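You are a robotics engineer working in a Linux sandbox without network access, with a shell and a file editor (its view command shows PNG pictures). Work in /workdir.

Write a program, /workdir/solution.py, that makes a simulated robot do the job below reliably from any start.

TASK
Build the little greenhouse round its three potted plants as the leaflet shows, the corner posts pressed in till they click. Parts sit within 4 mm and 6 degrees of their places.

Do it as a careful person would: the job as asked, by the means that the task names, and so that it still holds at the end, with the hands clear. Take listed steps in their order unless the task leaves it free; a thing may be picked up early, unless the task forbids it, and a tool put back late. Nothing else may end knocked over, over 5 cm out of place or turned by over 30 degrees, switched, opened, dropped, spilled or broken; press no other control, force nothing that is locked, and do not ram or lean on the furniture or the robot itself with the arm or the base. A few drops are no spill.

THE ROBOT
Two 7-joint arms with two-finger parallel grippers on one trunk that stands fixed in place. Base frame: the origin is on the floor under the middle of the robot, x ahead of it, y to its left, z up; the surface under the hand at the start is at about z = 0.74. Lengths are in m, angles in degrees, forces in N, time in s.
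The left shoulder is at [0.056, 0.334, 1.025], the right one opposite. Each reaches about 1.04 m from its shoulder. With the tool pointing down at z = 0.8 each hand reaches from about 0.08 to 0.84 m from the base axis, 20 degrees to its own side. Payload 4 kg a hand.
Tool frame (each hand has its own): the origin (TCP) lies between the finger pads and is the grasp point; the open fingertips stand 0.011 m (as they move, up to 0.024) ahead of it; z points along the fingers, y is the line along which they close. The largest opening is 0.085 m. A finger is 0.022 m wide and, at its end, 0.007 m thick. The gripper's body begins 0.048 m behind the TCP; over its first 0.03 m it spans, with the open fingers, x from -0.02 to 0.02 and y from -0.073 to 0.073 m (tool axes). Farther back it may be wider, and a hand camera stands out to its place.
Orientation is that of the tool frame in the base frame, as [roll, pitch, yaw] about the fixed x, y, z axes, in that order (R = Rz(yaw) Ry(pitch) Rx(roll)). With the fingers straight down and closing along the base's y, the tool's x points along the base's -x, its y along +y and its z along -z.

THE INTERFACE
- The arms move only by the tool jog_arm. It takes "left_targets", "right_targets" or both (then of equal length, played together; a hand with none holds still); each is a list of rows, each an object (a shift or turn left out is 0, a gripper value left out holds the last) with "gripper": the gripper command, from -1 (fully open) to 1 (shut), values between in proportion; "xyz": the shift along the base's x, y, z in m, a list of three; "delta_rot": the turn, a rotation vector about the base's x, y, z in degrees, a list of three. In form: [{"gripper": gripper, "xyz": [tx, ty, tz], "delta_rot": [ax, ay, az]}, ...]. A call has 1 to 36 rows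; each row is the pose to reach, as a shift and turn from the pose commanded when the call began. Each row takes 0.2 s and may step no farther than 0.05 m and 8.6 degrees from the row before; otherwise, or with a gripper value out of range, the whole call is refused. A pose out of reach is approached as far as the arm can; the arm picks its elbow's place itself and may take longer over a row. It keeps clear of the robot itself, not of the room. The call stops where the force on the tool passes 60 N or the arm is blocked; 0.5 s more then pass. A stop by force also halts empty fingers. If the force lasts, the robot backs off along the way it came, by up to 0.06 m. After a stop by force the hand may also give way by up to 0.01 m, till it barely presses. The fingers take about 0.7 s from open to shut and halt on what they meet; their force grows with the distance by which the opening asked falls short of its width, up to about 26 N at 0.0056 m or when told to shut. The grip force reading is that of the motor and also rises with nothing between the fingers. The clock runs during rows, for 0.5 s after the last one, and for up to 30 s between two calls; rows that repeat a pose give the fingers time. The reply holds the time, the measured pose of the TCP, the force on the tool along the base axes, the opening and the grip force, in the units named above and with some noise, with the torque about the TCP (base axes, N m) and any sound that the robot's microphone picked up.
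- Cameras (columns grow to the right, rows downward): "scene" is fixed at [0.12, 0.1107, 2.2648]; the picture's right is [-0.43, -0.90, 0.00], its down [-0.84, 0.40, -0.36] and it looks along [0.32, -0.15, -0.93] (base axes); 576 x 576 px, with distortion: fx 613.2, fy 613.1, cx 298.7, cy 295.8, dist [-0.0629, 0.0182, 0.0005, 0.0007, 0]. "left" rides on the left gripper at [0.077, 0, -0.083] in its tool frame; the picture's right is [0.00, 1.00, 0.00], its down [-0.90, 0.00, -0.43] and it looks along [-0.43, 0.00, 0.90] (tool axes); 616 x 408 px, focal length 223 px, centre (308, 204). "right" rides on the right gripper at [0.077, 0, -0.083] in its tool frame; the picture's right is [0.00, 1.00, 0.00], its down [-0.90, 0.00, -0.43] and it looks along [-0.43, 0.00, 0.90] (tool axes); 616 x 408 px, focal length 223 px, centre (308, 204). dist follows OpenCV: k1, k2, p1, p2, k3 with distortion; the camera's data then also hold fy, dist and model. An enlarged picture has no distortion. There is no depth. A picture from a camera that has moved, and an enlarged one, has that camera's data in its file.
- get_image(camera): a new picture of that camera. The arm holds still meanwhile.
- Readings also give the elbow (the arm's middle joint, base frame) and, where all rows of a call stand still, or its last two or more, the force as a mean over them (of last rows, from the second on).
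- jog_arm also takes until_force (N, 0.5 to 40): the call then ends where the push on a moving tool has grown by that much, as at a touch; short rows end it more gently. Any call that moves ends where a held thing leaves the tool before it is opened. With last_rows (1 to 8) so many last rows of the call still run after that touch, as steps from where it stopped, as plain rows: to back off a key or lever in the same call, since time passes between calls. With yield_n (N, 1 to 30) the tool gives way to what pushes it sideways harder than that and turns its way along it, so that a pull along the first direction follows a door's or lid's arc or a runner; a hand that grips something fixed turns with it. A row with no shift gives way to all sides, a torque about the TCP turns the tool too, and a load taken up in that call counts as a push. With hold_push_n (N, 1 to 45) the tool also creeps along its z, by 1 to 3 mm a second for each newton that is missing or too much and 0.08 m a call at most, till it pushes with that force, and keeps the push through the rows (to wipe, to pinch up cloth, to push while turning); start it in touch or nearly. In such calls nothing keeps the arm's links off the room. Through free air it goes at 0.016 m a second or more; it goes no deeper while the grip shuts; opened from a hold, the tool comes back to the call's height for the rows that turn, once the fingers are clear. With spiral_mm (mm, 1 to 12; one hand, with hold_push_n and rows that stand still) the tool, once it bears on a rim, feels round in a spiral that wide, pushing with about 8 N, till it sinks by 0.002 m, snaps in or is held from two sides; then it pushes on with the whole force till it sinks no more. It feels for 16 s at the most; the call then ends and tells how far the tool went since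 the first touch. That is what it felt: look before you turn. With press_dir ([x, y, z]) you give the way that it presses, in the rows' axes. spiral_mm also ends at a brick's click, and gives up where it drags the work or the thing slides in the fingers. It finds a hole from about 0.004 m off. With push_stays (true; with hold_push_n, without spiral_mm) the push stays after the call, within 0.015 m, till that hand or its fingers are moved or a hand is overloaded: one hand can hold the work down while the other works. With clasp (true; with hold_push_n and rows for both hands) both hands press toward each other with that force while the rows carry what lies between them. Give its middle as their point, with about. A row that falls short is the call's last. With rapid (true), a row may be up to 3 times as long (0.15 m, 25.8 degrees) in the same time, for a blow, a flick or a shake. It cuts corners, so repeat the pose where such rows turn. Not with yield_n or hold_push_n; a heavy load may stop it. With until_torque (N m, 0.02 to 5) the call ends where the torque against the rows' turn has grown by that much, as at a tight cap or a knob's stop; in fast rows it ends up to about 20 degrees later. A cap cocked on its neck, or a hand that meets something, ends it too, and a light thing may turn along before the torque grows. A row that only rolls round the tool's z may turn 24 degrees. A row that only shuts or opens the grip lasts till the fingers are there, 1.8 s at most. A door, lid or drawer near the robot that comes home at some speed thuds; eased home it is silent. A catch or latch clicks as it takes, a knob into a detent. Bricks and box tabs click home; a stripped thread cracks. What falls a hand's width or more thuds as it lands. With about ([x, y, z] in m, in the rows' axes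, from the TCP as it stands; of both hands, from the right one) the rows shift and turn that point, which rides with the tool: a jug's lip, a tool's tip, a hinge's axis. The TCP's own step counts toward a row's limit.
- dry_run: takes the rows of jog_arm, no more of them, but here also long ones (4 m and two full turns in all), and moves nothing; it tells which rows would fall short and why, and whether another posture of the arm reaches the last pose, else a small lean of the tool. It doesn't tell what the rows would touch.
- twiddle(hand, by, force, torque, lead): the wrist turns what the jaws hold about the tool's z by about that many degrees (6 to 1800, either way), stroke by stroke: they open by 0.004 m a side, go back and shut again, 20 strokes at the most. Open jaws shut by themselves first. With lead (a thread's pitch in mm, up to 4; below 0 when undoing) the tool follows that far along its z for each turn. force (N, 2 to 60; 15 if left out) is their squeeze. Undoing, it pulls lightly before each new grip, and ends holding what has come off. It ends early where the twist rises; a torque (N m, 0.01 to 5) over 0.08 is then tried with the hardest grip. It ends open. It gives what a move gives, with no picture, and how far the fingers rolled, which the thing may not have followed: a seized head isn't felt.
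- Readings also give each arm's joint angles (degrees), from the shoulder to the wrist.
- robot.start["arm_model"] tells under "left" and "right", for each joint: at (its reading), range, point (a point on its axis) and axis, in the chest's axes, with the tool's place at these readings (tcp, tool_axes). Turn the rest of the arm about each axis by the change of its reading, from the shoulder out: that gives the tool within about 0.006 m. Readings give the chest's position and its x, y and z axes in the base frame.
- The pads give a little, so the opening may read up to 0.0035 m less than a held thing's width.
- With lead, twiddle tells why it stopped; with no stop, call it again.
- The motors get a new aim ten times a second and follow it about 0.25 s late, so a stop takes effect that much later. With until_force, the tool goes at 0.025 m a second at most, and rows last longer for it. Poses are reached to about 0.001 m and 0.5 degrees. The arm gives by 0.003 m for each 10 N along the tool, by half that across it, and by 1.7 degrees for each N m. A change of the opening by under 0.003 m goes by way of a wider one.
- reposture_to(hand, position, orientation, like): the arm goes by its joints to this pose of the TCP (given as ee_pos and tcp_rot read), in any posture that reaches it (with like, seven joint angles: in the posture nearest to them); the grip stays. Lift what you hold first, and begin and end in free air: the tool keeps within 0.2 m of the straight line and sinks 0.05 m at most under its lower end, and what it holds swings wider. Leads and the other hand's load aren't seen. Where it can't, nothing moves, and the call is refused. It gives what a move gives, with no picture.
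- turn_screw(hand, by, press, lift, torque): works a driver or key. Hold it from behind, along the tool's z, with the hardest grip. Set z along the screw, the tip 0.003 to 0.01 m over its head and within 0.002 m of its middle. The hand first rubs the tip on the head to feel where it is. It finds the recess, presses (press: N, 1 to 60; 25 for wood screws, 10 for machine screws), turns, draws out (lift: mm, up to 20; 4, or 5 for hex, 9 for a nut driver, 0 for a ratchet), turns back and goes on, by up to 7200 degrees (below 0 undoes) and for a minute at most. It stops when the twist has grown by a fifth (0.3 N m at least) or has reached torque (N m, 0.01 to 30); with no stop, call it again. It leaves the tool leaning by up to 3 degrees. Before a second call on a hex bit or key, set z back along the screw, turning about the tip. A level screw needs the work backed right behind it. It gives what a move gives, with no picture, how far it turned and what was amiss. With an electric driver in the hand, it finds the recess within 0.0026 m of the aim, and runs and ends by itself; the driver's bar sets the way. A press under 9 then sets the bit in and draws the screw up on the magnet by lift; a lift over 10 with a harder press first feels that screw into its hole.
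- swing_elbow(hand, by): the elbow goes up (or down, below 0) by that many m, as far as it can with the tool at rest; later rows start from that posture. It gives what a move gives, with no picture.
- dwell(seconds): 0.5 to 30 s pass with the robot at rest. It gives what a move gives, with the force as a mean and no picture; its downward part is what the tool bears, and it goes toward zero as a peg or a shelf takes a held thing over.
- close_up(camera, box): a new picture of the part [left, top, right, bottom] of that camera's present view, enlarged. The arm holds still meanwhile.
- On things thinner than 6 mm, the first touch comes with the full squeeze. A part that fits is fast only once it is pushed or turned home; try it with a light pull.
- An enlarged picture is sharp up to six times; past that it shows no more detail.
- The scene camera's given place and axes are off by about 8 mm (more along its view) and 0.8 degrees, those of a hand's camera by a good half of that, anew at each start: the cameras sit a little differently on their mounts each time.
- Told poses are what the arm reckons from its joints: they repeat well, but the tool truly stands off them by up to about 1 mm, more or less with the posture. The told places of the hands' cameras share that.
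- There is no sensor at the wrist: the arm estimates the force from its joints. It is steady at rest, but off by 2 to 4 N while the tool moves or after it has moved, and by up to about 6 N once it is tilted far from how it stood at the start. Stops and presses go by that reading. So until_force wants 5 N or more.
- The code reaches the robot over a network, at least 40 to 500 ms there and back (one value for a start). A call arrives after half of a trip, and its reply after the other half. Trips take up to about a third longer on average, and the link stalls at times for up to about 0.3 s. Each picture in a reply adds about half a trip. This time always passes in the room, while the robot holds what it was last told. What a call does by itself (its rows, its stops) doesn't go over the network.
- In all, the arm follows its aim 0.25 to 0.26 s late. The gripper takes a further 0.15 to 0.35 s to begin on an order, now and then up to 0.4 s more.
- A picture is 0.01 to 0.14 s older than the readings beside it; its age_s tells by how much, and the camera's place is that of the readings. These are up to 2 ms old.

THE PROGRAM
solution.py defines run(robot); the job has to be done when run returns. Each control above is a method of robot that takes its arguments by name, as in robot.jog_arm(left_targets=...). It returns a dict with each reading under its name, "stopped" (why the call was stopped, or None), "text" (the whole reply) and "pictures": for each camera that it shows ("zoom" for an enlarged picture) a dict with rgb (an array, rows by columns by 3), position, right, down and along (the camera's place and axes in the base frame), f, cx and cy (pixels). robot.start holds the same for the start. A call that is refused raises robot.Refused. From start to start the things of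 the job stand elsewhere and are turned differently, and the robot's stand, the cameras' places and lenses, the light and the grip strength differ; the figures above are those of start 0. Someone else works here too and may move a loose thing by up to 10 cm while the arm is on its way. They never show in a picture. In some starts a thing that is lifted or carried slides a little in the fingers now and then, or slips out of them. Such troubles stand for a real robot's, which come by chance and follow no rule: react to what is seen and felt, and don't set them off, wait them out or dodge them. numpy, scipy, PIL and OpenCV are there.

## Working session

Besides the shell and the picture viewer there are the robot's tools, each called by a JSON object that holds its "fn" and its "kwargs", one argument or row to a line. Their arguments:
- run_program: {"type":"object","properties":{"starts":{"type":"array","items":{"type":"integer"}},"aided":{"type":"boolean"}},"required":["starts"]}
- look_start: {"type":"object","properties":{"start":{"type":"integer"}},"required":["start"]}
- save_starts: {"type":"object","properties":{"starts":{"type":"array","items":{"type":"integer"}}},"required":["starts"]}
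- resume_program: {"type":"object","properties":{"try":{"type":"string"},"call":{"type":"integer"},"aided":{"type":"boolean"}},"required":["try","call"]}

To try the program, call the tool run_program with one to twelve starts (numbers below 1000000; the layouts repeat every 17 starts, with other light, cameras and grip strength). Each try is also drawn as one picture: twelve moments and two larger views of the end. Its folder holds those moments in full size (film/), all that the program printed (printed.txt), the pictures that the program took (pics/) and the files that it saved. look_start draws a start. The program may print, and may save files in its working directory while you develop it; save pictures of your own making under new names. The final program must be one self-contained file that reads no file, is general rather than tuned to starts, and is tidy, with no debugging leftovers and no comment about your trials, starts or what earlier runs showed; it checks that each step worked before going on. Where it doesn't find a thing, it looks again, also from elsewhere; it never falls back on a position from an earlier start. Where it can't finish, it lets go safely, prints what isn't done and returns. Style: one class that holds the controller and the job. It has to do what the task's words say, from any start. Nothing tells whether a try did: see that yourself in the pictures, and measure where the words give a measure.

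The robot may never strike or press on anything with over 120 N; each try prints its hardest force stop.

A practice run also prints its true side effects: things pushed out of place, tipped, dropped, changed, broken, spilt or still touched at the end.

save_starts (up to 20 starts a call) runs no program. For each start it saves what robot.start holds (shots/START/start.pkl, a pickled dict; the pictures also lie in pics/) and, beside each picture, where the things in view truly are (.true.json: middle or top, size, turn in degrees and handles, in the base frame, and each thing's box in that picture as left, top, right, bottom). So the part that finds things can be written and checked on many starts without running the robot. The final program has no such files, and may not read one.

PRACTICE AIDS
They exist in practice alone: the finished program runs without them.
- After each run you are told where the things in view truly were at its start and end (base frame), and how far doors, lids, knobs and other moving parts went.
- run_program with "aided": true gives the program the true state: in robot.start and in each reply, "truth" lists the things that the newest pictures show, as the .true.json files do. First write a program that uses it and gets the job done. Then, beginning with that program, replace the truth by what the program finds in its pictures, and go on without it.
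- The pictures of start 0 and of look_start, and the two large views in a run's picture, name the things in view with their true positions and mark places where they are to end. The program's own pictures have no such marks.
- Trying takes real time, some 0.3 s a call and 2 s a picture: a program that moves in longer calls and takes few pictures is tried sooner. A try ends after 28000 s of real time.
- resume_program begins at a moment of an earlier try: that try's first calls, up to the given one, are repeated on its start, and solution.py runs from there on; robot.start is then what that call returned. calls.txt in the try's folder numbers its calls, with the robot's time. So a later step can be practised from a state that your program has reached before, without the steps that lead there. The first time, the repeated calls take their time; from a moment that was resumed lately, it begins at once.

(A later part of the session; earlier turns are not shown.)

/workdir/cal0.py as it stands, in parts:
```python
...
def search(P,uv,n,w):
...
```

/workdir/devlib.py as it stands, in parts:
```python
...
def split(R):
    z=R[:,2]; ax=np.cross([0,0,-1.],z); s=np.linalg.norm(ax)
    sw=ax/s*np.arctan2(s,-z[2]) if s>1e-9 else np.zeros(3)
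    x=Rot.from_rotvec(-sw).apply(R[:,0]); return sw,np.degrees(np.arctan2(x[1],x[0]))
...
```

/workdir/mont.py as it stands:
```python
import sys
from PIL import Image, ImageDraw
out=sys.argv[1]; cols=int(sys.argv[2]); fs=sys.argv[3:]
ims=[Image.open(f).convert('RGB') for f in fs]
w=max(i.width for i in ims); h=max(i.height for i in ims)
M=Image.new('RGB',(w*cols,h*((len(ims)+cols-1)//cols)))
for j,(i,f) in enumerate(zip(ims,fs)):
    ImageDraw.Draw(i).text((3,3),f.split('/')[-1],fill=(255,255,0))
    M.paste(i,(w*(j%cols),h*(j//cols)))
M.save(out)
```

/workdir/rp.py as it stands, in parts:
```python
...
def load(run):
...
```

{"fn": "run_program", "kwargs": {
  "starts": [3,4,5],
  "aided": true
}}

```text
start 3: the program ran to its end; ended at 731 s after 388 calls; force stops 0; side effects: none; picture: runs/009_start3/film.png
truly, at the start (base frame, m): potted ruby houseleek middle [0.525, -0.358, 0.773], turned -78.0 degrees; potted white ghost plant middle [0.48, 0.029, 0.774], turned -93.0 degrees; potted golden sedum middle [0.443, -0.183, 0.783], turned 104.0 degrees; long wall pane middle [0.629, 0.38, 0.795], turned -90.0 degrees; long wall pane middle [0.679, 0.38, 0.795], turned -90.0 degrees; short wall pane middle [0.579, 0.45, 0.795], turned -90.0 degrees; short wall pane middle [0.579, 0.31, 0.795], turned -90.0 degrees; roof frame middle [0.734, -0.276, 0.771], turned 169.0 degrees; roof pane middle [0.515, 0.38, 0.766], turned -90.0 degrees; roof pane middle [0.56, -0.205, 0.766], turned -90.0 degrees; ridge cap middle [0.451, 0.312, 0.765], turned -98.0 degrees; corner post middle [0.733, 0.47, 0.809], turned -90.0 degrees; corner post middle [0.733, 0.41, 0.809], turned -90.0 degrees; corner post middle [0.733, 0.35, 0.809],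 turned -90.0 degrees; corner post middle [0.733, 0.29, 0.809], turned -90.0 degrees; greenhouse pane board middle [0.595, 0.38, 0.755], turned -90.0 degrees
truly, at the end (base frame, m): potted ruby houseleek middle [0.625, 0.145, 0.795], turned -17.0 degrees; potted white ghost plant middle [0.625, 0.085, 0.796], turned -153.0 degrees; potted golden sedum middle [0.625, 0.026, 0.796], turned 43.0 degrees; long wall pane middle [0.68, 0.085, 0.808], turned -90.0 degrees; long wall pane middle [0.57, 0.085, 0.808], turned -90.0 degrees; short wall pane middle [0.626, -0.015, 0.808], turned 0.0 degrees; short wall pane middle [0.625, 0.185, 0.808], turned 0.0 degrees; roof frame middle [0.624, 0.086, 0.879], turned -90.0 degrees; roof pane middle [0.586, 0.085, 0.887], turned -90.0 degrees; roof pane middle [0.662, 0.086, 0.887], turned -90.0 degrees; ridge cap middle [0.624, 0.085, 0.904], turned 90.0 degrees; corner post middle [0.57, -0.015, 0.806], turned -90.0 degrees; corner post middle [0.57, 0.185, 0.806], turned -90.0 degrees; corner post middle [0.68, 0.185, 0.806], turned -90.0 degrees; corner post middle [0.68, -0.015, 0.806], turned -90.0 degrees
The greenhouse is built.

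start 4: the program ran to its end; ended at 1011 s after 550 calls; force stops 0; side effects: none; picture: runs/009_start4/film.png
truly, at the start (base frame, m): potted ruby houseleek middle [0.443, -0.279, 0.782], turned 128.0 degrees; potted white ghost plant middle [0.474, 0.0, 0.774], turned 48.0 degrees; potted golden sedum middle [0.474, -0.094, 0.774], turned 6.0 degrees; long wall pane middle [0.629, 0.28, 0.795], turned -90.0 degrees; long wall pane middle [0.679, 0.28, 0.795], turned -90.0 degrees; short wall pane middle [0.579, 0.35, 0.795], turned -90.0 degrees; short wall pane middle [0.579, 0.21, 0.795], turned -90.0 degrees; roof frame middle [0.672, -0.366, 0.771], turned 85.0 degrees; roof pane middle [0.515, 0.28, 0.766], turned -90.0 degrees; roof pane middle [0.56, -0.305, 0.766], turned -90.0 degrees; ridge cap middle [0.452, 0.28, 0.765], turned -90.0 degrees; corner post middle [0.733, 0.37, 0.809], turned -90.0 degrees; corner post middle [0.733, 0.31, 0.809], turned -90.0 degrees; corner post middle [0.733, 0.25, 0.809], turned -90.0 degrees; corner post middle [0.733, 0.19, 0.809], turned -90.0 degrees; greenhouse pane board middle [0.595, 0.28, 0.755], turned -90.0 degrees
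truly, at the end (base frame, m): potted ruby houseleek middle [0.625, 0.045, 0.795], turned 164.0 degrees; potted white ghost plant middle [0.625, -0.014, 0.796], turned 107.0 degrees; potted golden sedum middle [0.625, -0.075, 0.796], turned 66.0 degrees; long wall pane middle [0.57, -0.015, 0.808], turned -90.0 degrees; long wall pane middle [0.68, -0.016, 0.808], turned 90.0 degrees; short wall pane middle [0.626, 0.085, 0.808], turned -180.0 degrees; short wall pane middle [0.625, -0.115, 0.808], turned 0.0 degrees; roof frame middle [0.625, -0.015, 0.879], turned 90.0 degrees; roof pane middle [0.663, -0.016, 0.887], turned -90.0 degrees; roof pane middle [0.586, -0.015, 0.887], turned -90.0 degrees; ridge cap middle [0.624, -0.015, 0.904], turned -90.0 degrees; corner post middle [0.57, 0.085, 0.806], turned -90.0 degrees; corner post middle [0.68, 0.085, 0.806], turned -90.0 degrees; corner post middle [0.57, -0.115, 0.806], turned -90.0 degrees; corner post middle [0.68, -0.115, 0.806], turned -90.0 degrees; greenhouse roof board middle [0.595, -0.305, 0.748], turned -90.0 degrees
right wall pane: it is not where it was expected
near wall pane: it did not go into its seat
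near roof pane: the fingers met something on their way to it
The greenhouse is built.

start 5: the program ran to its end; ended at 632 s after 400 calls; force stops 0; side effects: none; picture: runs/009_start5/film.png
truly, at the start (base frame, m): potted ruby houseleek middle [0.395, -0.315, 0.782], turned 17.0 degrees; potted white ghost plant middle [0.707, 0.084, 0.774], turned -55.0 degrees; potted golden sedum middle [0.416, 0.095, 0.774], turned -33.0 degrees; long wall pane middle [0.579, 0.38, 0.795], turned -90.0 degrees; long wall pane middle [0.629, 0.38, 0.795], turned -90.0 degrees; short wall pane middle [0.529, 0.45, 0.795], turned -90.0 degrees; short wall pane middle [0.529, 0.31, 0.795], turned -90.0 degrees; roof frame middle [0.635, -0.205, 0.771], turned -90.0 degrees; roof pane middle [0.465, 0.38, 0.766], turned -90.0 degrees; roof pane middle [0.514, -0.348, 0.759], turned 97.0 degrees; ridge cap middle [0.402, 0.38, 0.765], turned -90.0 degrees; corner post middle [0.683, 0.47, 0.809], turned -90.0 degrees; corner post middle [0.683, 0.41, 0.809], turned -90.0 degrees; corner post middle [0.683, 0.35, 0.809], turned -90.0 degrees; corner post middle [0.683, 0.29, 0.809], turned -90.0 degrees; greenhouse roof board middle [0.545, -0.205, 0.748], turned -90.0 degrees
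truly, at the end (base frame, m): potted ruby houseleek middle [0.575, 0.145, 0.795], turned 77.0 degrees; potted white ghost plant middle [0.575, 0.084, 0.796], turned 65.0 degrees; potted golden sedum middle [0.575, 0.025, 0.796], turned 27.0 degrees; long wall pane middle [0.629, 0.086, 0.808], turned 90.0 degrees; long wall pane middle [0.519, 0.084, 0.808], turned -90.0 degrees; short wall pane middle [0.575, -0.014, 0.808], turned 0.0 degrees; short wall pane middle [0.575, 0.186, 0.808], turned 0.0 degrees; roof frame middle [0.574, 0.085, 0.879], turned -90.0 degrees; roof pane middle [0.536, 0.085, 0.887], turned -90.0 degrees; roof pane middle [0.612, 0.084, 0.887], turned 90.0 degrees; ridge cap middle [0.574, 0.084, 0.904], turned 90.0 degrees; corner post middle [0.52, 0.185, 0.806], turned -90.0 degrees; corner post middle [0.52, -0.015, 0.806], turned -91.0 degrees; corner post middle [0.63, 0.185, 0.806], turned -90.0 degrees; corner post middle [0.63, -0.015, 0.806], turned -90.0 degrees; greenhouse pane board middle [0.545, 0.38, 0.755], turned -90.0 degrees
The greenhouse is built.
```

```bash
cd /workdir && mkdir -p bak && cp -r src bak/src009 && cut -c1-200 runs/009_start4/dev.txt | sed 's/  */ /g' | head -230
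```

```text
 #44 t=76.4 reposture_to []
 #59 t=109.8 reposture_to []
#62 t=113 survey frame[ 672 -367 748] post[733 369 766] post[734 309 765] post[734 189 765] post[734 249 765] pot[ 442 -279 748] pot[475 -95 739] pot[474 -1 739] roof pane[516 280 755] roof pane[ 5
#62 t=113 potted ruby houseleek: left cost 0.2 lean 12 yaw -30>-0 from [ 442.3 -279.3 747.5] 
 take #65 n1 q 0.96 step [ 0. -0. 0.1 0.4 -0.4 0. ] err [-0.5 -0.4 -0.7] yaw 0.0 tilt 0.3/0 track [ 0.3 -0.4 0.3 0.1 -0. 0.2]
 take #69 n1 q 0.98 step [ 0.1 0.3 0. -0. 0. -0. ] err [-0.3 -0.2 -0.7] yaw 0.0 tilt 0.3/0 track [ 0.4 -0.1 0.5 -0. -0. 0.2]
 take #69 n2 q 0.97 step [-0. -0.1 -0. -0. -0. -0. ] err [-0.4 -0.2 -0.7] yaw 0.0 tilt 0.3/0 track [ 0.4 -0.1 0.5 -0. -0. 0.2]
 aim #75 n1 q 0.95 step [ 0.5 -0.1 -0.1 0.1 -0.5 -0. ] err [-0.4 -0.8 -0.4] yaw 0.0 tilt 0.7/1 track [-0.1 0.4 0.1 0.1 0.1 -0.1]
 site q 0.99 [ 0.1 -0.5 0.1 -0. -0. -0. ] gap 45.6
 #77 t=155.8 jog_arm ["stopped in row 12 (left hand): the force on the tool changed by as much as was asked; the commanded pose now lies on the row's line, as far along as the tool got"]
 rest [ 0.4 -0. -0.3] F [0.1, -0.9, -0.5] 
 inspect #82 n1 q 0.98 step [-0.3 -0.5 -0.3 0.1 0.1 -0. ] err [ 0.2 -0.9 -0.5] yaw 0.0 tilt 0.1/0 track [-0.7 -0.3 -0.3 0. 0. -0. ]
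#82 t=162 potted white ghost plant: right cost 0.3 lean 0 yaw 0>60 from [474. -0.7 739.3] 
 take #86 n1 q 0.95 step [-0.4 0.3 -0.9 0.2 0.3 -0. ] err [-0.2 -0.4 -1.8] yaw 0.0 tilt 0.4/0 track [-0.6 -0.5 -0.4 0.1 0. 0.1]
 take #90 n1 q 0.96 step [-0.6 0.1 0.1 -0.1 0.2 -0. ] err [-0.7 -0.3 -1.8] yaw 0.0 tilt 0.6/0 track [-0. -0.6 -0.2 -0.1 -0.1 0.1]
 take #90 n2 q 0.96 step [ 0.2 -0. -0. 0. -0.1 -0. ] err [-0.5 -0.3 -1.8] yaw 0.0 tilt 0.5/0 track [-0. -0.6 -0.2 -0.1 -0.1 0.1]
 aim #96 n1 q 0.86 step [ 0.4 -0.1 0.7 0.1 -0. 0. ] err [ 0.1 0.2 -0.6] yaw 0.0 tilt 0.0/1 track [-0.1 -0.6 0.1 -0.1 0. 0.2]
 site q 0.96 [ 0.1 0.1 0.1 -0. -0. -0. ] gap 45.6
 #98 t=195.8 jog_arm ["stopped in row 12 (right hand): the force on the tool changed by as much as was asked; the commanded pose now lies on the row's line, as far along as the tool got"]
 rest [-0.2 1. 0.2] F [-2.5, -0.6, 1.3] 
 inspect #103 n1 q 0.99 step [ 0.1 -0.1 -0.3 -0.3 0.4 0. ] err [ 0.4 -1. -1.4] yaw 0.0 tilt 0.5/0 track [-0.8 0.1 0.2 0. -0. 0. ]
#103 t=202 potted golden sedum: right cost 0.3 lean 0 yaw 0>60 from [474.5 -94.7 739.5] 
 take #106 n1 q 0.97 step [-0.8 0.3 -0.9 0.1 0.2 0. ] err [ 0. -0.4 -1.7] yaw 0.0 tilt 0.5/0 track [ 0.1 0.7 -0.1 0. -0.3 -0.2]
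 take #110 n1 q 0.95 step [-0.1 -0.2 0.1 -0.2 0.2 0. ] err [ 0. -0.5 -1.6] yaw 0.0 tilt 0.6/0 track [ 0.3 0.5 0.2 -0.1 -0.1 -0.2]
 take #110 n2 q 0.97 step [ 0. 0. -0.1 0. -0.1 0. ] err [ 0. -0.5 -1.7] yaw 0.0 tilt 0.6/0 track [ 0.3 0.5 0.2 -0.1 -0.1 -0.2]
 aim #116 n1 q 0.87 step [ 0.5 -0.1 0.6 0.1 -0.2 0. ] err [ 0.7 -0.4 -1.2] yaw 0.0 tilt 0.1/0 track [-0.1 0.5 -0.3 -0. -0.3 0. ]
 site q 0.95 [-0.2 0.3 0.1 0. -0. -0. ] gap 45.6
 #118 t=230.2 jog_arm ["stopped in row 12 (right hand): the force on the tool changed by as much as was asked; the commanded pose now lies on the row's line, as far along as the tool got"]
 rest [ 0.2 -0.5 0. ] F [-1.9, 1.4, 1.3] 
 inspect #123 n1 q 0.98 step [-0.4 -1. -0.4 -0. 0.2 -0. ] err [ 0.8 -1.1 -1.5] yaw 0.0 tilt 0.2/0 track [-0.1 -0.6 -0.1 0. 0. 0. ]
#123 t=237 far right post: left cost 2.4 lean 30 yaw 1>-0 from [733.5 189.3 764.6] 
 take #127 n1 q 0.85 step [-0.4 -0.1 1.2 0. 0.1 -0.9] err [ 0. -0.8 1. ] yaw -0.2 tilt 0.1/0 track [-0. -0.3 -0.3 -0.2 -0.2 0.4]
 take #131 n1 q 0.56 step [ 0.2 0.6 -1.2 0. -0.1 -0.2] err [ 0.2 -0.3 -0.2] yaw -0.4 tilt 0.2/0 track [-0.1 0.6 -0.2 -0.4 -0.1 0.2]
 take #131 n2 q 0.68 step [-0.1 -0.1 0.4 -0. 0.1 0.2] err [ 0.1 -0.4 0.2] yaw -0.1 tilt 0.1/0 track [-0.1 0.6 -0.2 -0.4 -0.1 0.2]
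 aim #137 n1 q 0.76 step [ 0.2 -0.1 -1.7 0.1 -0.2 -0.1] err [ 0.3 0. -1.4] yaw 0.4 tilt 0.2/0 track [-0.6 0.4 -0.3 -0.2 -0.1 0.3]
 site q 0.95 [-0.2 0.2 0. 0. -0. -0. ] gap 18.0
 aim #140 n1 q 0.64 step [ 0. 0.1 -0.6 0. -0.1 -0. ] err [ 0.1 0.1 -2.1] yaw 0.4 tilt 0.3/0 track [-0. 0.8 -0.2 -0. 0.1 0.4]
 site q 0.95 [-0.1 0.1 0. 0. 0. -0. ] gap 18.0
 #142 t=273.4 jog_arm ['heard: snap', "stopped in row 13 (left hand): the force on the tool changed by as much as was asked; the commanded pose now lies on the row's line, as far along as the tool go
 rest [-0.2 0.2 -1.3] F [1.5, 0.2, 0.0] heard: snap
 inspect #147 n1 q 0.65 step [ 0.3 0.6 -0.2 0.4 -0. -0.5] err [ 0.3 -0.1 -0.9] yaw -0.7 tilt 0.4/0 track [ 0.2 0.7 -0.5 -0. 0. 0. ]
#147 t=280 far left post: left cost 0.2 lean 12 yaw 0>-0 from [733.6 309.1 764.6] 
 take #150 n1 q 0.88 step [-0.1 0.3 1. -0. -0.2 -0.4] err [ 0.3 -0.6 0.8] yaw -0.1 tilt 0.2/0 track [-0.2 0.2 -0.4 0.1 0.1 -0. ]
 take #154 n1 q 0.70 step [-0.3 0.3 -0.4 -0. 0.1 -0.2] err [ 0.2 -0.3 0.4] yaw -0.3 tilt 0.1/0 track [-0. 0.1 -0.7 0. -0.2 -0. ]
 take #154 n2 q 0.76 step [ 0.1 0. -0.1 0.1 -0.1 0.2] err [ 0.2 -0.3 0.3] yaw -0.2 tilt 0.2/0 track [-0. 0.1 -0.7 0. -0.2 -0. ]
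 aim #160 n1 q 0.88 step [-0.2 0.1 -1.7 0.3 -0.5 0. ] err [-0.4 -0.2 -1.3] yaw -0.1 tilt 0.5/1 track [-0.4 0.7 -0.2 -0. -0.1 -0. ]
 site q 0.95 [ 0. -0.9 0. -0. -0. 0. ] gap 18.0
 aim #163 n1 q 0.86 step [-0.1 0.1 -0.3 0. -0.1 -0. ] err [-0.6 -0.3 -1.7] yaw -0.1 tilt 0.2/1 track [-0. 0.8 -0.3 -0.2 -0. -0. ]
 site q 0.93 [-0.2 -0.6 -0.2 -0. 0. 0.1] gap 18.0
 #165 t=310.2 jog_arm ['heard: snap', "stopped in row 13 (left hand): the force on the tool changed by as much as was asked; the commanded pose now lies on the row's line, as far along as the tool go
 rest [-0.4 -0.3 -0.9] F [0.6, -0.1, 0.4] heard: snap
 inspect #170 n1 q 0.74 step [-0.5 -0.6 1.2 -0.1 -0.1 -0.1] err [ 0. -1. 0.5] yaw -0.3 tilt 0.1/0 track [-0.1 0.7 -0.5 -0.1 -0.5 -0. ]
#170 t=316 near right post: left cost 0.2 lean 12 yaw -0>-0 from [733.6 249.1 764.6] 
 take #173 n1 q 0.86 step [-0.1 0.2 1. -0.1 -0.1 0.1] err [ 0.4 -0.7 0.7] yaw -0.1 tilt 0.2/0 track [ 0.1 0.1 -0.2 -0.2 -0.5 -0.2]
 take #177 n1 q 0.60 step [-0.2 0.3 -0.4 0. 0.1 -0.1] err [ 0.3 -0.4 0.3] yaw -0.3 tilt 0.1/0 track [ 0.4 -0.2 -0.3 -0.1 -0.5 -0.1]
 take #177 n2 q 0.75 step [ 0.1 -0. -0. 0. -0.1 0.1] err [ 0.3 -0.4 0.3] yaw -0.2 tilt 0.1/0 track [ 0.4 -0.2 -0.3 -0.1 -0.5 -0.1]
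 aim #183 n1 q 0.89 step [-0.2 0. -1.8 0.2 -0.5 0. ] err [-0.6 -0.2 -2.1] yaw -0.0 tilt 0.1/1 track [ 0.3 -0.1 -0.3 -0. -0.5 -0.1]
 site q 0.95 [ 0.3 -0.2 0. -0. -0. -0.1] gap 18.0
 aim #186 n1 q 0.84 step [ 0. 0. 0. 0. -0. -0.] err [-0.7 -0. -2.2] yaw -0.1 tilt 0.4/1 track [-0. -0.2 -0.4 0.1 -0.4 -0.2]
 site q 0.95 [ 0.1 0.1 -0. 0. -0. -0.1] gap 18.0
 #188 t=348.8 jog_arm ['heard: snap', "stopped in row 13 (left hand): the force on the tool changed by as much as was asked; the commanded pose now lies on the row's line, as far along as the tool go
 rest [-0.3 -0.3 -0.6] F [-0.9, -1.9, -0.1] heard: snap
 inspect #193 n1 q 0.86 step [ 0.1 -0.8 0.8 -0.1 -0.1 0.2] err [ 0.1 -0.9 0.1] yaw 0.0 tilt 0.1/0 track [ 0.3 -0.8 -0. 0. 0. 0. ]
#193 t=355 near left post: left cost 0.2 lean 12 yaw 0>-0 from [733.2 369.2 765.5] 
 take #196 n1 q 0.89 step [ 0.3 -0. 0.1 -0.1 -0. -0.6] err [ 0.4 -0.7 0.8] yaw -0.2 tilt 0.1/0 track [ 0.8 -0.1 -0.3 -0.2 -0. 0.1]
 take #200 n1 q 0.67 step [-0.2 0.4 -0.7 0.1 0. -0.2] err [ 0.3 -0.4 0.1] yaw -0.4 tilt 0.1/0 track [ 0.4 -0.4 -0.9 0. -0. 0.2]
 take #200 n2 q 0.77 step [ 0.1 -0.1 0.2 -0. -0. 0.2] err [ 0.4 -0.5 0.3] yaw -0.3 tilt 0.1/0 track [ 0.4 -0.4 -0.9 0. -0. 0.2]
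 aim #206 n1 q 0.86 step [-0.2 0.1 -1.7 0.2 -0.6 -0. ] err [-0.3 0.2 -2.1] yaw -0.3 tilt 0.7/0 track [ 0.7 -0.4 -0.2 -0.1 0.1 0.1]
 site q 0.91 [ 0.1 -0.4 0.1 -0. 0. 0.1] gap 18.0
 aim #209 n1 q 0.86 step [-0.2 0. -0.3 -0. -0. -0. ] err [-1. 0. -1.6] yaw -0.2 tilt 0.1/1 track [ 0.1 -0.3 -0.3 0. 0.1 0.1]
 site q 0.95 [ 0.2 -0.6 0.1 -0. 0. 0.1] gap 18.0
 #211 t=386.0 jog_arm ['heard: snap', "stopped in row 13 (left hand): the force on the tool changed by as much as was asked; the commanded pose now lies on the row's line, as far along as the tool go
 rest [-0.8 0.2 -1.3] F [-1.7, -0.9, -0.8] heard: snap
 inspect #216 n1 q 0.76 step [-0.1 -0.7 1.2 -0.1 -0.2 0.1] err [ 0.3 -0.7 0.5] yaw -0.1 tilt 0.2/0 track [ 1. 0.1 -0.1 -0. 0. -0. ]
#216 t=392 right wall pane: left cost 1.3 lean 22 yaw 90>-0 from [580.2 209.1 747.8] 
 take #219 n1 q 0.61 step [ 0.3 0.3 -0.4 0.3 0.1 -0.1] err [ 0.2 -0.4 -1.1] yaw -0.3 tilt 0.9/1 track [ 0.5 1.2 -0.7 -0.1 -0.2 -0.2]
 take #223 n1 q 0.89 step [-0. 0.2 -0.1 0. -0. 0.3] err [ 0. -0.4 -1.1] yaw 0.0 tilt 0.9/1 track [ 0.4 1.4 -0.6 0.1 -0.1 -0.2]
 take #223 n2 q 0.61 step [-0. 0.1 -0.1 0.1 0.1 -0. ] err [-0. -0.4 -1.3] yaw 0.0 tilt 0.8/1 track [ 0.4 1.4 -0.6 0.1 -0.1 -0.2]
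 aim #229 n1 q 0.29 step [0. 0. 0. 0. 0. 0.] err [ 1. -0.2 10.2] yaw 0.0 tilt 0.1/0 track [ 1.2 -0.1 -0.1 0.1 -0.1 -0.2]
#229 t=417 SETBACK it is not where it was expected
 #231 t=425.1 jog_arm ["stopped in row 8 (left hand): the force on the tool changed by as much as was asked; the commanded pose now lies on the row's line, as far along as the tool got"]
#264 t=471 survey frame[ 672 -366 748] roof pane[ 560 -305 755] roof pane[515 280 755] cap[453 280 762] long pane[681 279 748] long pane[632 279 748] short pane[581 349 748] short pane[581 210 748]
#264 t=471 right wall pane: left cost 1.3 lean 22 yaw -90>-0 from [581.2 209.8 747.8] 
 take #267 n1 q 0.71 step [-0.2 -0.4 -0.2 -0.1 -0.2 -0.2] err [ 0.6 0.1 -1. ] yaw 0.1 tilt 1.0/1 track [ 0.7 0.9 0.2 0.1 0.2 -0. ]
 take #271 n1 q 0.95 step [-0.1 0.7 -0.2 0.3 -0.1 -0.2] err [ 1. 0.3 -1.2] yaw -0.1 tilt 0.6/1 track [ 1. 0.4 0. 0.2 -0. -0.1]
 take #271 n2 q 0.72 step [ 0.4 0.1 0.1 0.1 -0.2 0.1] err [ 1. 0.1 -1.1] yaw -0.1 tilt 0.6/1 track [ 1. 0.4 0. 0.2 -0. -0.1]
 aim #278 n1 q 0.90 step [-0.3 -0. -0.5 0.1 -0.1 -0.3] err [ 0.4 -0. -1.6] yaw -0.6 tilt 0.1/0 track [-0.1 0.6 -0.2 -0.1 -0. 0.2]
 site q 0.91 [ 0.3 0.9 0.3 0. 0. -0. ] gap 2.7
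 #281 t=521.3 jog_arm ["stopped in row 14 (left hand): the force on the tool changed by as much as was asked; the commanded pose now lies on the row's line, as far along as the tool got"]
 rest [-1. -0.4 -1.4] F [0.5, -0.7, 2.0] 
 inspect #286 n1 q 0.85 step [-0. -0.5 -0.1 0.1 -0.2 0. ] err [-0.2 -0.8 -0.5] yaw -0.1 tilt 0.3/0 track [-0.1 0.6 0.6 -0. -0.1 0. ]
#286 t=527 left wall pane: left cost 0.5 lean 0 yaw 90>-0 from [581.4 349.4 748. ] 
 #288 t=536.0 reposture_to []
 take #291 n1 q 0.70 step [ 0. 1.1 -0.7 0.7 -0.2 0. ] err [ 0.4 -0.5 -1.3] yaw -0.1 tilt 1.1/1 track [ 0.1 -0.3 -0.2 0.1 0.1 -0. ]
 take #295 n1 q 0.80 step [-0.7 -0.1 0.6 -0.1 -0.2 -0.1] err [ 0.4 -1.4 -0.7] yaw -0.2 tilt 1.3/1 track [ 0.3 0.2 -0.1 -0.2 -0.2 -0. ]
 take #295 n2 q 0.78 step [ 0.6 0.1 0.4 0.1 0.3 -0. ] err [ 0.4 -0.6 -0.3] yaw -0.2 tilt 1.1/1 track [ 0.3 0.2 -0.1 -0.2 -0.2 -0. ]
 aim #301 n1 q 0.89 step [-0.5 -0. -0.4 -0. 0.2 -0.3] err [-0.4 -0. -1.4] yaw -0.5 tilt 0.1/0 track [ 0.2 -0.3 -0.4 -0. 0.2 0.1]
 site q 0.87 [ 0.3 -0.1 0.6 0.1 -0. -0. ] gap 2.7
 #304 t=570.6 jog_arm ["stopped in row 14 (left hand): the force on the tool changed by as much as was asked; the commanded pose now lies on the row's line, as far along as the tool got"]
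 rest [ 0.2 -0.1 -0.7] F [0.3, -1.5, 0.1] 
 inspect #309 n1 q 0.77 step [-0. 0.1 -0.2 0.6 0. 0.2] err [-0.4 -0.6 -0.5] yaw 0.1 tilt 0.6/0 track [ 0. -0.1 0.5 -0.1 0.2 -0.3]
#309 t=577 far wall pane: left cost 2.9 lean 30 yaw 90>-90 from [681. 278.8 747.9] 
 take #312 n1 q 0.67 step [ 0.9 -1. -0.1 0.7 0.1 -0.1] err [ 1.2 -0.1 -0.7] yaw -0.3 tilt 0.9/0 track [ 0. -0.3 0.4 -0.1 0. -0.1]
 take #316 n1 q 0.95 step [-0.1 0.7 -0.1 0.4 0. 0.2] err [ 0.9 -0.2 -0.8] yaw -0.1 tilt 0.5/0 track [ 0.2 -0.4 -0. 0. 0.2 -0.4]
 take #316 n2 q 0.85 step [ 0.1 0.5 -0.2 0.4 0.2 -0.1] err [ 0.6 0.1 -1. ] yaw -0.2 tilt 0.5/0 track [ 0.2 -0.4 -0. 0. 0.2 -0.4]
 aim #323 n1 q 0.91 step [ 0. -0. -0.2 0. 0.1 0. ] err [ 0.5 -0.2 -1.6] yaw -0.1 tilt 0.3/1 track [-0.5 0.5 -0.2 -0.2 0.2 -0.2]
 site q 0.92 [ 0.2 0.4 0.5 0. -0. -0.1] gap 2.7
 #326 t=619.0 jog_arm ["stopped in row 14 (left hand): the force on the tool changed by as much as was asked; the commanded pose now lies on the row's line, as far along as the tool got"]
 rest [ 0.3 -0.2 -1.1] F [-0.9, -1.1, 0.4] 
 inspect #331 n1 q 0.73 step [-0. 0.2 -0. 0.2 -0. 0.2] err [ 0.4 0.6 -0.4] yaw -0.0 tilt 0.2/0 track [-0.5 0.5 0.3 -0.1 -0. 0. ]
#331 t=627 near wall pane: left cost 0.9 lean 0 yaw 90>90 from [632. 279. 748.4] 
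 take #335 n1 q 0.59 step [-0.1 -0.9 -0.6 0.7 0.1 -0.2] err [ 1.6 -0.8 -0.6] yaw -0.4 tilt 1.7/0 track [ 0.3 -0.2 -0. -0.1 -0.2 0.2]
 take #339 n1 q 0.95 step [-0. 0.5 -0.3 0.4 0.1 0. ] err [ 1.4 -0.8 -1. ] yaw -0.3 tilt 1.3/0 track [ 0.4 -0.8 0.3 -0.4 -0.2 0. ]
 take #339 n2 q 0.80 step [-0. 0.8 -0.1 0.5 0. 0.1] err [ 1.1 -0.8 -1.1] yaw -0.2 tilt 0.8/0 track [ 0.4 -0.8 0.3 -0.4 -0.2 0. ]
 aim #345 n1 q 0.63 step [-1.8 -0.2 -0.8 0.4 -1.3 -0.3] err [ 0.7 -4.2 15.2] yaw -0.3 tilt 1.1/0 track [-0. -0.3 0.7 -0.1 -0.2 -0.1]
 site q 0.84 [ 0.3 -0. 0.2 -0. 0. -0. ] gap 2.7
 aim #348 n1 q 0.69 step [ 0. -0. -0.1 0. -0. -0. ] err [ 0.1 -3.5 15.2] yaw -0.3 tilt 0.2/1 track [-0. -0.1 0.5 0.2 0.1 0.1]
 site q 0.88 [ 0.3 -0.1 0.4 -0. 0. 0. ] gap 2.7
 #351 t=668.8 jog_arm ["stopped in row 8 (left hand): the force on the tool changed by as much as was asked; the commanded pose now lies on the row's line, as far along as the tool got"]
 #352 t=670.9 jog_arm ["stopped in row 6 (left hand): the force on the tool changed by as much as was asked; the commanded pose now lies on the row's line, as far along as the tool got"]
 rest [ 0.3 -1.8 15.5] F [1.4, -3.4, 2.8] 
 aim #355 n1 q 0.65 step [-0.3 0. -0.3 -0. -0.1 -0.1] err [ 0. -2.7 14.9] yaw -0.2 tilt 0.4/2 track [ 1.9 -1.1 -0.2 0.2 0.3 -0. ]
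 site q 0.86 [ 0.2 0.1 0.5 -0. 0. -0. ] gap 2.7
 #357 t=678.7 jog_arm ["stopped in row 5 (left hand): the force on the tool changed by as much as was asked; the commanded pose now lies on the row's line, as far along as the tool got"]
 rest [ -0.7 -0.4 110.1] F [1.5, -1.3, 0.6] 
 aim #360 n1 q 0.82 step [ 0.1 0.1 -0.2 -0.1 0. -0.1] err [-0. -2.6 14.9] yaw -0.3 tilt 0.4/2 track [ 1.6 -0.6 0.1 -0.3 -0.1 -0. ]
 site q 0.87 [ 0.1 -0. 0.5 -0. 0. -0. ] gap 2.7
 #362 t=685.1 jog_arm ["stopped in row 7 (left hand): the force on the tool changed by as much as was asked; the commanded pose now lies on the row's line, as far along as the tool got"]
 rest [ 0.2 -1.9 106.8] F [0.6, -4.2, -1.7] 
 aim #365 n1 q 0.71 step [ 0.3 -0. -0. 0.1 0.1 0.2] err [ 0.8 -3.8 15. ] yaw 0.2 tilt 0.7/2 track [ 0.5 -0.5 -0.9 0. 0.8 -0.2]
 site q 0.85 [ 0. 0.2 0.6 -0. 0. -0.1] gap 2.7
 #367 t=691.6 jog_arm ["stopped in row 6 (left hand): the force on the tool changed by as much as was asked; the commanded pose now lies on the row's line, as far along as the tool got"]
 rest [ -0.7 -4.2 107.2] F [0.7, -1.3, 0.9] 
#368 t=693 SETBACK it did not go into its seat
 #370 t=699.0 jog_arm ["stopped in row 9 (left hand): the force on the tool changed by as much as was asked; the commanded pose now lies on the row's line, as far along as the tool got"]
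#403 t=742 survey frame[ 672 -367 748] roof pane[516 280 756] roof pane[ 560 -305 755] cap[453 280 761] long pane[629 283 748]
#403 t=742 near wall pane: left cost 0.9 lean 0 yaw 90>90 from [629.4 282.7 747.8] 
 take #406 n1 q 0.65 step [ 0.4 0.5 -0.4 0.3 0.2 0. ] err [-0.3 -0.7 -1.2] yaw -0.2 tilt 1.5/3 track [-0.7 -0.5 -0.3 0.2 0.4 0.4]
 take #410 n1 q 0.95 step [-0.2 0.6 -0.1 0.3 0.1 0.2] err [-0.6 -0.9 -1.3] yaw 0.0 tilt 1.2/3 track [-1.5 -0.7 0.1 -0.2 0.1 -0.2]
 take #410 n2 q 0.65 step [-0.1 0.4 -0.6 0.2 0.3 -0.1] err [-0.9 -0.8 -1.9] yaw -0.1 tilt 1.2/3 track [-1.5 -0.7 0.1 -0.2 0.1 -0.2]
 aim #416 n1 q 0.95 step [-0. 0.1 -0.5 0. 0.2 -0. ] err [-0. -0.4 -2.6] yaw -0.3 tilt 0.0/1 track [-0.7 -0.3 -0.2 -0.1 0.3 0.1]
 site q 0.88 [-0.1 0.2 0.4 -0. 0. -0. ] gap 2.7
 #419 t=783.4 jog_arm ["stopped in row 14 (left hand): the force on the tool changed by as much as was asked; the commanded pose now lies on the row's line, as far along as the tool got"]
 rest [ 0.1 -0.6 -2.7] F [0.8, -0.8, -0.7] 
 inspect #424 n1 q 0.72 step [-0.3 -0.6 0.2 -0.2 -0.4 -0.2] err [ 0.7 -0.7 -0.2] yaw -0.4 tilt 0.5/0 track [-0.1 -1. 0.3 -0. 0.4 0. ]
#424 t=790 roof frame: right cost 0.9 lean 12 yaw 85>90 from [ 671.8 -366.7 748.2] 
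 take #427 n1 q 0.95 step [ 0.5 0. -0.2 -0.2 -0.1 -0. ] err [-0.1 -0.3 -1. ] yaw 0.2 tilt 0.1/0 track [ 0.3 -0.4 -0.1 -0.2 0.1 -0.4]
 take #431 n1 q 0.91 step [-0.1 -0.1 0.4 0. 0.3 -0. ] err [ 0. -0.3 -0.6] yaw 0.2 tilt 0.2/0 track [ 0.5 -0.9 0.1 -0.1 0. -0.4]
 take #431 n2 q 0.95 step [ 0. -0. -0.3 -0. -0.2 0. ] err [-0. -0.3 -0.9] yaw 0.2 tilt 0.1/0 track [ 0.5 -0.9 0.1 -0.1 0. -0.4]
 aim #438 n1 q 0.95 step [ 0. -0. 0.2 0. 0.2 0.1] err [-0.2 -0.4 -0.6] yaw -0.6 tilt 0.2/0 track [ 0.7 -0.6 0.1 -0.1 0.3 -0.5]
 site q 0.74 [-0.3 -0.1 0.1 -0. -0. 0. ] gap 14.0
 #440 t=822.7 jog_arm ["stopped in row 12 (right hand): the force on the tool changed by as much as was asked; the commanded pose now lies on the row's line, as far along as the tool got"]
 rest [-0. 0.1 0.2] F [-0.6, -0.5, 0.4] 
 inspect #445 n1 q 0.99 step [ 0.5 -0. 0.2 0.1 -0.1 0.3] err [ 0.4 0.2 -0.6] yaw 0.2 tilt 0.1/0 track [ 0.6 -0.7 0.2 -0. 0. 0. ]
#445 t=829 far roof pane: right cost 0.5 lean 0 yaw -0>-0 from [ 560.2 -305.3 755.1] 
 take #448 n1 q 0.86 step [ 0.2 -0.5 0.6 0.1 -0.1 -0. ] err [-0.3 -0.5 -1.4] yaw -0.1 tilt 0.1/0 track [-0.3 -0.3 0.2 -0.2 -0.1 -0.2]
 take #452 n1 q 0.91 step [-0.1 -0.2 0.1 0.2 -0. -0. ] err [-0.6 -0.4 -1.2] yaw -0.1 tilt 0.3/0 track [-0.8 -0.2 -0.2 -0. -0.2 -0.2]
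 take #452 n2 q 0.88 step [ 0. 0.1 -0. -0. -0. 0. ] err [-0.5 -0.4 -1.2] yaw -0.1 tilt 0.3/0 track [-0.8 -0.2 -0.2 -0. -0.2 -0.2]
 #457 t=854.3 reposture_to []
 aim #460 n1 q 0.95 step [ 0. 0. -0. -0.1 -0. 0. ] err [ 0.8 -0.6 -1.6] yaw -0.3 tilt 23.9/24 track [-0.1 0.3 0.3 -0.2 -0. 0.1]
 site q 0.90 [ 0.2 -0.3 0. -0. 0. 0.3] gap 14.0
 #462 t=862.7 jog_arm ["stopped in row 11 (right hand): the force on the tool changed by as much as was asked; the commanded pose now lies on the row's line, as far along as the tool got"]
 rest [-0.3 0.2 0. ] F [-2.2, -1.4, 2.9] 
 inspect #467 n1 q 0.91 step [-0.2 -1.3 0.2 1.3 0.2 0.2] err [ 0.4 0. -0.8] yaw 0.1 tilt 25.3/25 track [-0.2 0.2 0.3 0. -0. 0. ]
#467 t=868 near roof pane: right cost 3.0 lean 37 yaw -0>-0 from [515.7 279.6 755.7] 
 take #470 n1 q 0.97 step [-0.2 -1.1 0.2 -0.6 0. 0.1] err [ 0.6 -0.3 -1.1] yaw -0.1 tilt 0.5/0 track [ 0.4 0.4 -0.5 0.1 -0.2 -0. ]
 #472 t=880.0 jog_arm ["stopped in row 14 (right hand): the force on the tool changed by as much as was asked; the commanded pose now lies on the row's line, as far along as the tool got"]
#472 t=880 SETBACK the fingers met something on their way to it
#504 t=925 survey roof pane[515 280 756] cap[452 280 761]
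#504 t=925 near roof pane: right cost 3.0 lean 37 yaw -0>-0 from [514.8 279.6 755.5] 
 take #508 n1 q 0.96 step [-0.5 0.1 0.5 -0.3 0.1 -0. ] err [ 1. 0.1 -1.1] yaw -0.1 tilt 0.2/0 track [ 0.5 -0.7 0.2 0.1 0.1 0. ]
 take #512 n1 q 0.98 step [ 0.2 0. -0.1 0.1 0. -0.1] err [ 1. -0.1 -1.2] yaw -0.2 tilt 0.1/0 track [ 0.2 -1. -0.3 0.1 0.1 0.2]
 take #512 n2 q 0.98 step [-0.1 -0. 0. 0.1 -0. 0. ] err [ 1. -0. -1.1] yaw -0.2 tilt 0.1/0 track [ 0.2 -1. -0.3 0.1 0.1 0.2]
 aim #518 n1 q 0.88 step [ 0.1 -0.2 -0.1 0.1 -0.1 -0.6] err [-0. 0.1 -1.2] yaw 0.1 tilt 23.9/24 track [-0.5 -0.5 -0.3 0.1 -0. 0.2]
 site q 0.88 [ 0.4 0. 0.2 -0. -0. 0.2] gap 14.0
 #520 t=959.2 jog_arm ["stopped in row 13 (right hand): the force on the tool changed by as much as was asked; the commanded pose now lies on the row's line, as far along as the tool got"]
 rest [ 0.4 0.6 -0.5] F [-1.9, -0.9, 2.7] 
 inspect #525 n1 q 0.89 step [ 1.4 1. 0.5 -1.2 -0.5 0.1] err [ 0.2 -0.8 -0.4] yaw 0.1 tilt 25.2/25 track [-1. 0.1 0.1 -0.1 -0.5 0. ]
#525 t=965 ridge cap: right cost 1.9 lean 12 yaw 90>90 from [451.6 279.9 761.3] 
 take #528 n1 q 0.95 step [ 0.5 0.1 -1.2 0.4 0.1 -0. ] err [ 0.4 0.4 -2.6] yaw -0.1 tilt 1.5/0 track [-0.4 -1.4 0.2 -0.3 -0.5 -0.1]
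 take #532 n1 q 0.95 step [ 0.8 -0. 0.2 -0.4 -0.2 -0.3] err [ 0.4 0.2 -2.4] yaw -0.4 tilt 1.9/0 track [ 0.6 -1.3 -1.6 -0.2 -0.4 -0.1]
 take #532 n2 q 0.79 step [-0.1 -0.1 -0.3 0. -0.4 0.2] err [ 0.5 0.1 -2.7] yaw -0.2 tilt 1.9/0 track [ 0.6 -1.3 -1.6 -0.2 -0.4 -0.1]
 aim #538 n1 q 0.78 step [ 1.4 0.1 0.1 -0. 0.3 0. ] err [ 0. -0.2 -3.3] yaw 0.2 tilt 1.0/1 track [ 0.1 -1.1 -0.2 0.1 -0.7 -0.3]
 site q 0.83 [ 0.1 0.6 0.3 -0. 0. 0.2] gap 8.0
 aim #541 n1 q 0.74 step [-0. 0.1 -0.2 0. 0.1 0.1] err [ 0.4 -0.2 -3.5] yaw 0.3 tilt 0.6/1 track [ 0.2 -1.1 0.1 0.1 -0.5 -0.2]
 site q 0.86 [ 0.2 0.2 0.3 -0. 0. 0.2] gap 8.0
 #543 t=997.8 jog_arm ["stopped in row 13 (right hand): the force on the tool changed by as much as was asked; the commanded pose now lies on the row's line, as far along as the tool got"]
 rest [-0.8 0.6 -2.6] F [-0.9, -0.8, 0.3] 
 inspect #548 n1 q 0.90 step [-0.7 0.4 0.1 -0.4 0.4 0.1] err [ 0.9 -0.9 -1.5] yaw -0.1 tilt 0.6/0 track [-0.8 -0.3 0.4 -0. 0. 0. ]
real time 2120
```

```bash
cd /workdir && cat > rep.py <<'E'
# compact report of dev.txt files: only what is unusual
import sys,re,glob,numpy as np
def arr(s): return np.array([float(x) for x in s.split()])
for d in sorted(x for a in sys.argv[1:] for x in glob.glob('runs/'+a)):
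    print('==',d[5:],open(d+'/dev.txt').read().split('\n')[-2]); head=None; rp=0
    for l in open(d+'/dev.txt'):
        l=re.sub(' +',' ',l.rstrip()); odd=False
        if re.match(r'#\d+ t=\d+ [\w ]+: ',l): head=l; odd='STAGE' in l
        elif 'survey' in l: continue
        elif 'reposture_to []' in l: rp+=1
        elif re.match(r' (take|aim|inspect|watch)',l):
            m=re.search(r'q ([\d.]+) step \[(.*?)\]',l); e=re.search(r'err \[(.*?)\] yaw (\S+) tilt (\S+)/(\S+)',l)
            st=arr(m[2]); odd=float(m[1])<.5 or np.abs(st[:3]).max()>3 or np.abs(st[3:]).max()>2.5
            if e: odd|=np.abs(arr(e[1])*[1,1,.6]).max()>2 or abs(float(e[2]))>1.5 or abs(float(e[3])-float(e[4]))>2
            l=l.split(' track')[0]
        elif l.startswith(' site'): odd=float(l.split()[2])<.5
        elif l.startswith(' rest'): odd=np.abs(arr(re.search(r'\[(.*?)\]',l)[1])).max()>2
        elif 'jog_arm' in l:
            x=re.sub(r'"stopped in row \d+ \(\w+ hand\): the force on the tool changed.*?got"','',l); x=x.replace("'heard: snap'",'').split('jog_arm')[1].strip(' [],')
            odd=bool(x); l=l[:230]
        elif not l.startswith('real'): odd=True
        if odd:
            if head: print(head)
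            if l!=head: print(l)
            head=None
    print('   repostures',rp)
E
python3 rep.py '009_start[35]'; cat > pic.py <<'E'
import sys,glob,pickle,subprocess
run=sys.argv[1]; start,log=pickle.load(open(f'runs/{run}/log.pkl','rb'))
calls=[i+1 for i,(n,k,r) in enumerate(log) if n=='close_up']; F=dict(zip(calls,sorted(glob.glob(f'runs/{run}/pics/*_zoom.png'),key=lambda f:int(f.split('/')[-1].split('_')[0]))))
subprocess.run(['python3','mont.py','v/a.png','3' if len(sys.argv)>6 else '2']+[F[int(c)] for c in sys.argv[2:]])
E
python3 pic.py 009_start4 219 229 278 335 345 416
```

```text
== 009_start3 real time 1527
#125 t=247 far right post: left cost 0.2 lean 12 yaw 0>0 from [733.4 290.4 764.4]
 rest [-0.1 -0.3 2.8] F [-0.2, 0.7, 1.7] heard: snap
#148 t=284 far left post: left cost 0.2 lean 12 yaw -0>0 from [733.1 350.5 765. ]
 rest [ 0.6 -0. 3.2] F [0.6, 0.6, 0.2] heard: snap
#194 t=359 near left post: left cost 0.2 lean 12 yaw 0>0 from [733. 410.5 765.1]
 aim #207 n1 q 0.47 step [ 0.5 -0. 1.5 0.1 -0.6 -0. ] err [ 1.3 -0.1 3.4] yaw 0.2 tilt 0.5/0
 aim #210 n1 q 0.46 step [ 0.1 0. 0.3 0.2 -0.1 0. ] err [0.9 0.2 3.3] yaw 0.3 tilt 0.2/1
 rest [-0.1 -0.3 3.5] F [2.6, -0.9, 0.3] heard: snap
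   repostures 3
== 009_start5 real time 1431
#124 t=206 far right post: left cost 0.2 lean 12 yaw -0>-0 from [682.7 291. 764.4]
 aim #138 n1 q 0.45 step [ 0.9 -0.3 1.2 0. -1. -0.1] err [ 0.4 -0.5 3.6] yaw -0.1 tilt 1.3/1
 aim #141 n1 q 0.56 step [ 0.3 -0. 1.4 0.1 -0.3 0. ] err [ 0.8 -0.4 4. ] yaw -0.1 tilt 0.6/1
 rest [-0.1 -0.8 4. ] F [1.7, 0.2, -0.2] heard: snap
#194 t=303 near left post: left cost 0.2 lean 0 yaw 0>-0 from [682.7 471.4 764.5]
 rest [-0.5 2. 14.7] F [-0.1, 0.3, 0.2]
#369 t=581 ridge cap: left cost 1.5 lean 12 yaw 90>-90 from [401.1 381.3 761.8]
 rest [ 0.3 -0.3 2.4] F [-2.1, 1.2, 1.3]
   repostures 3
```

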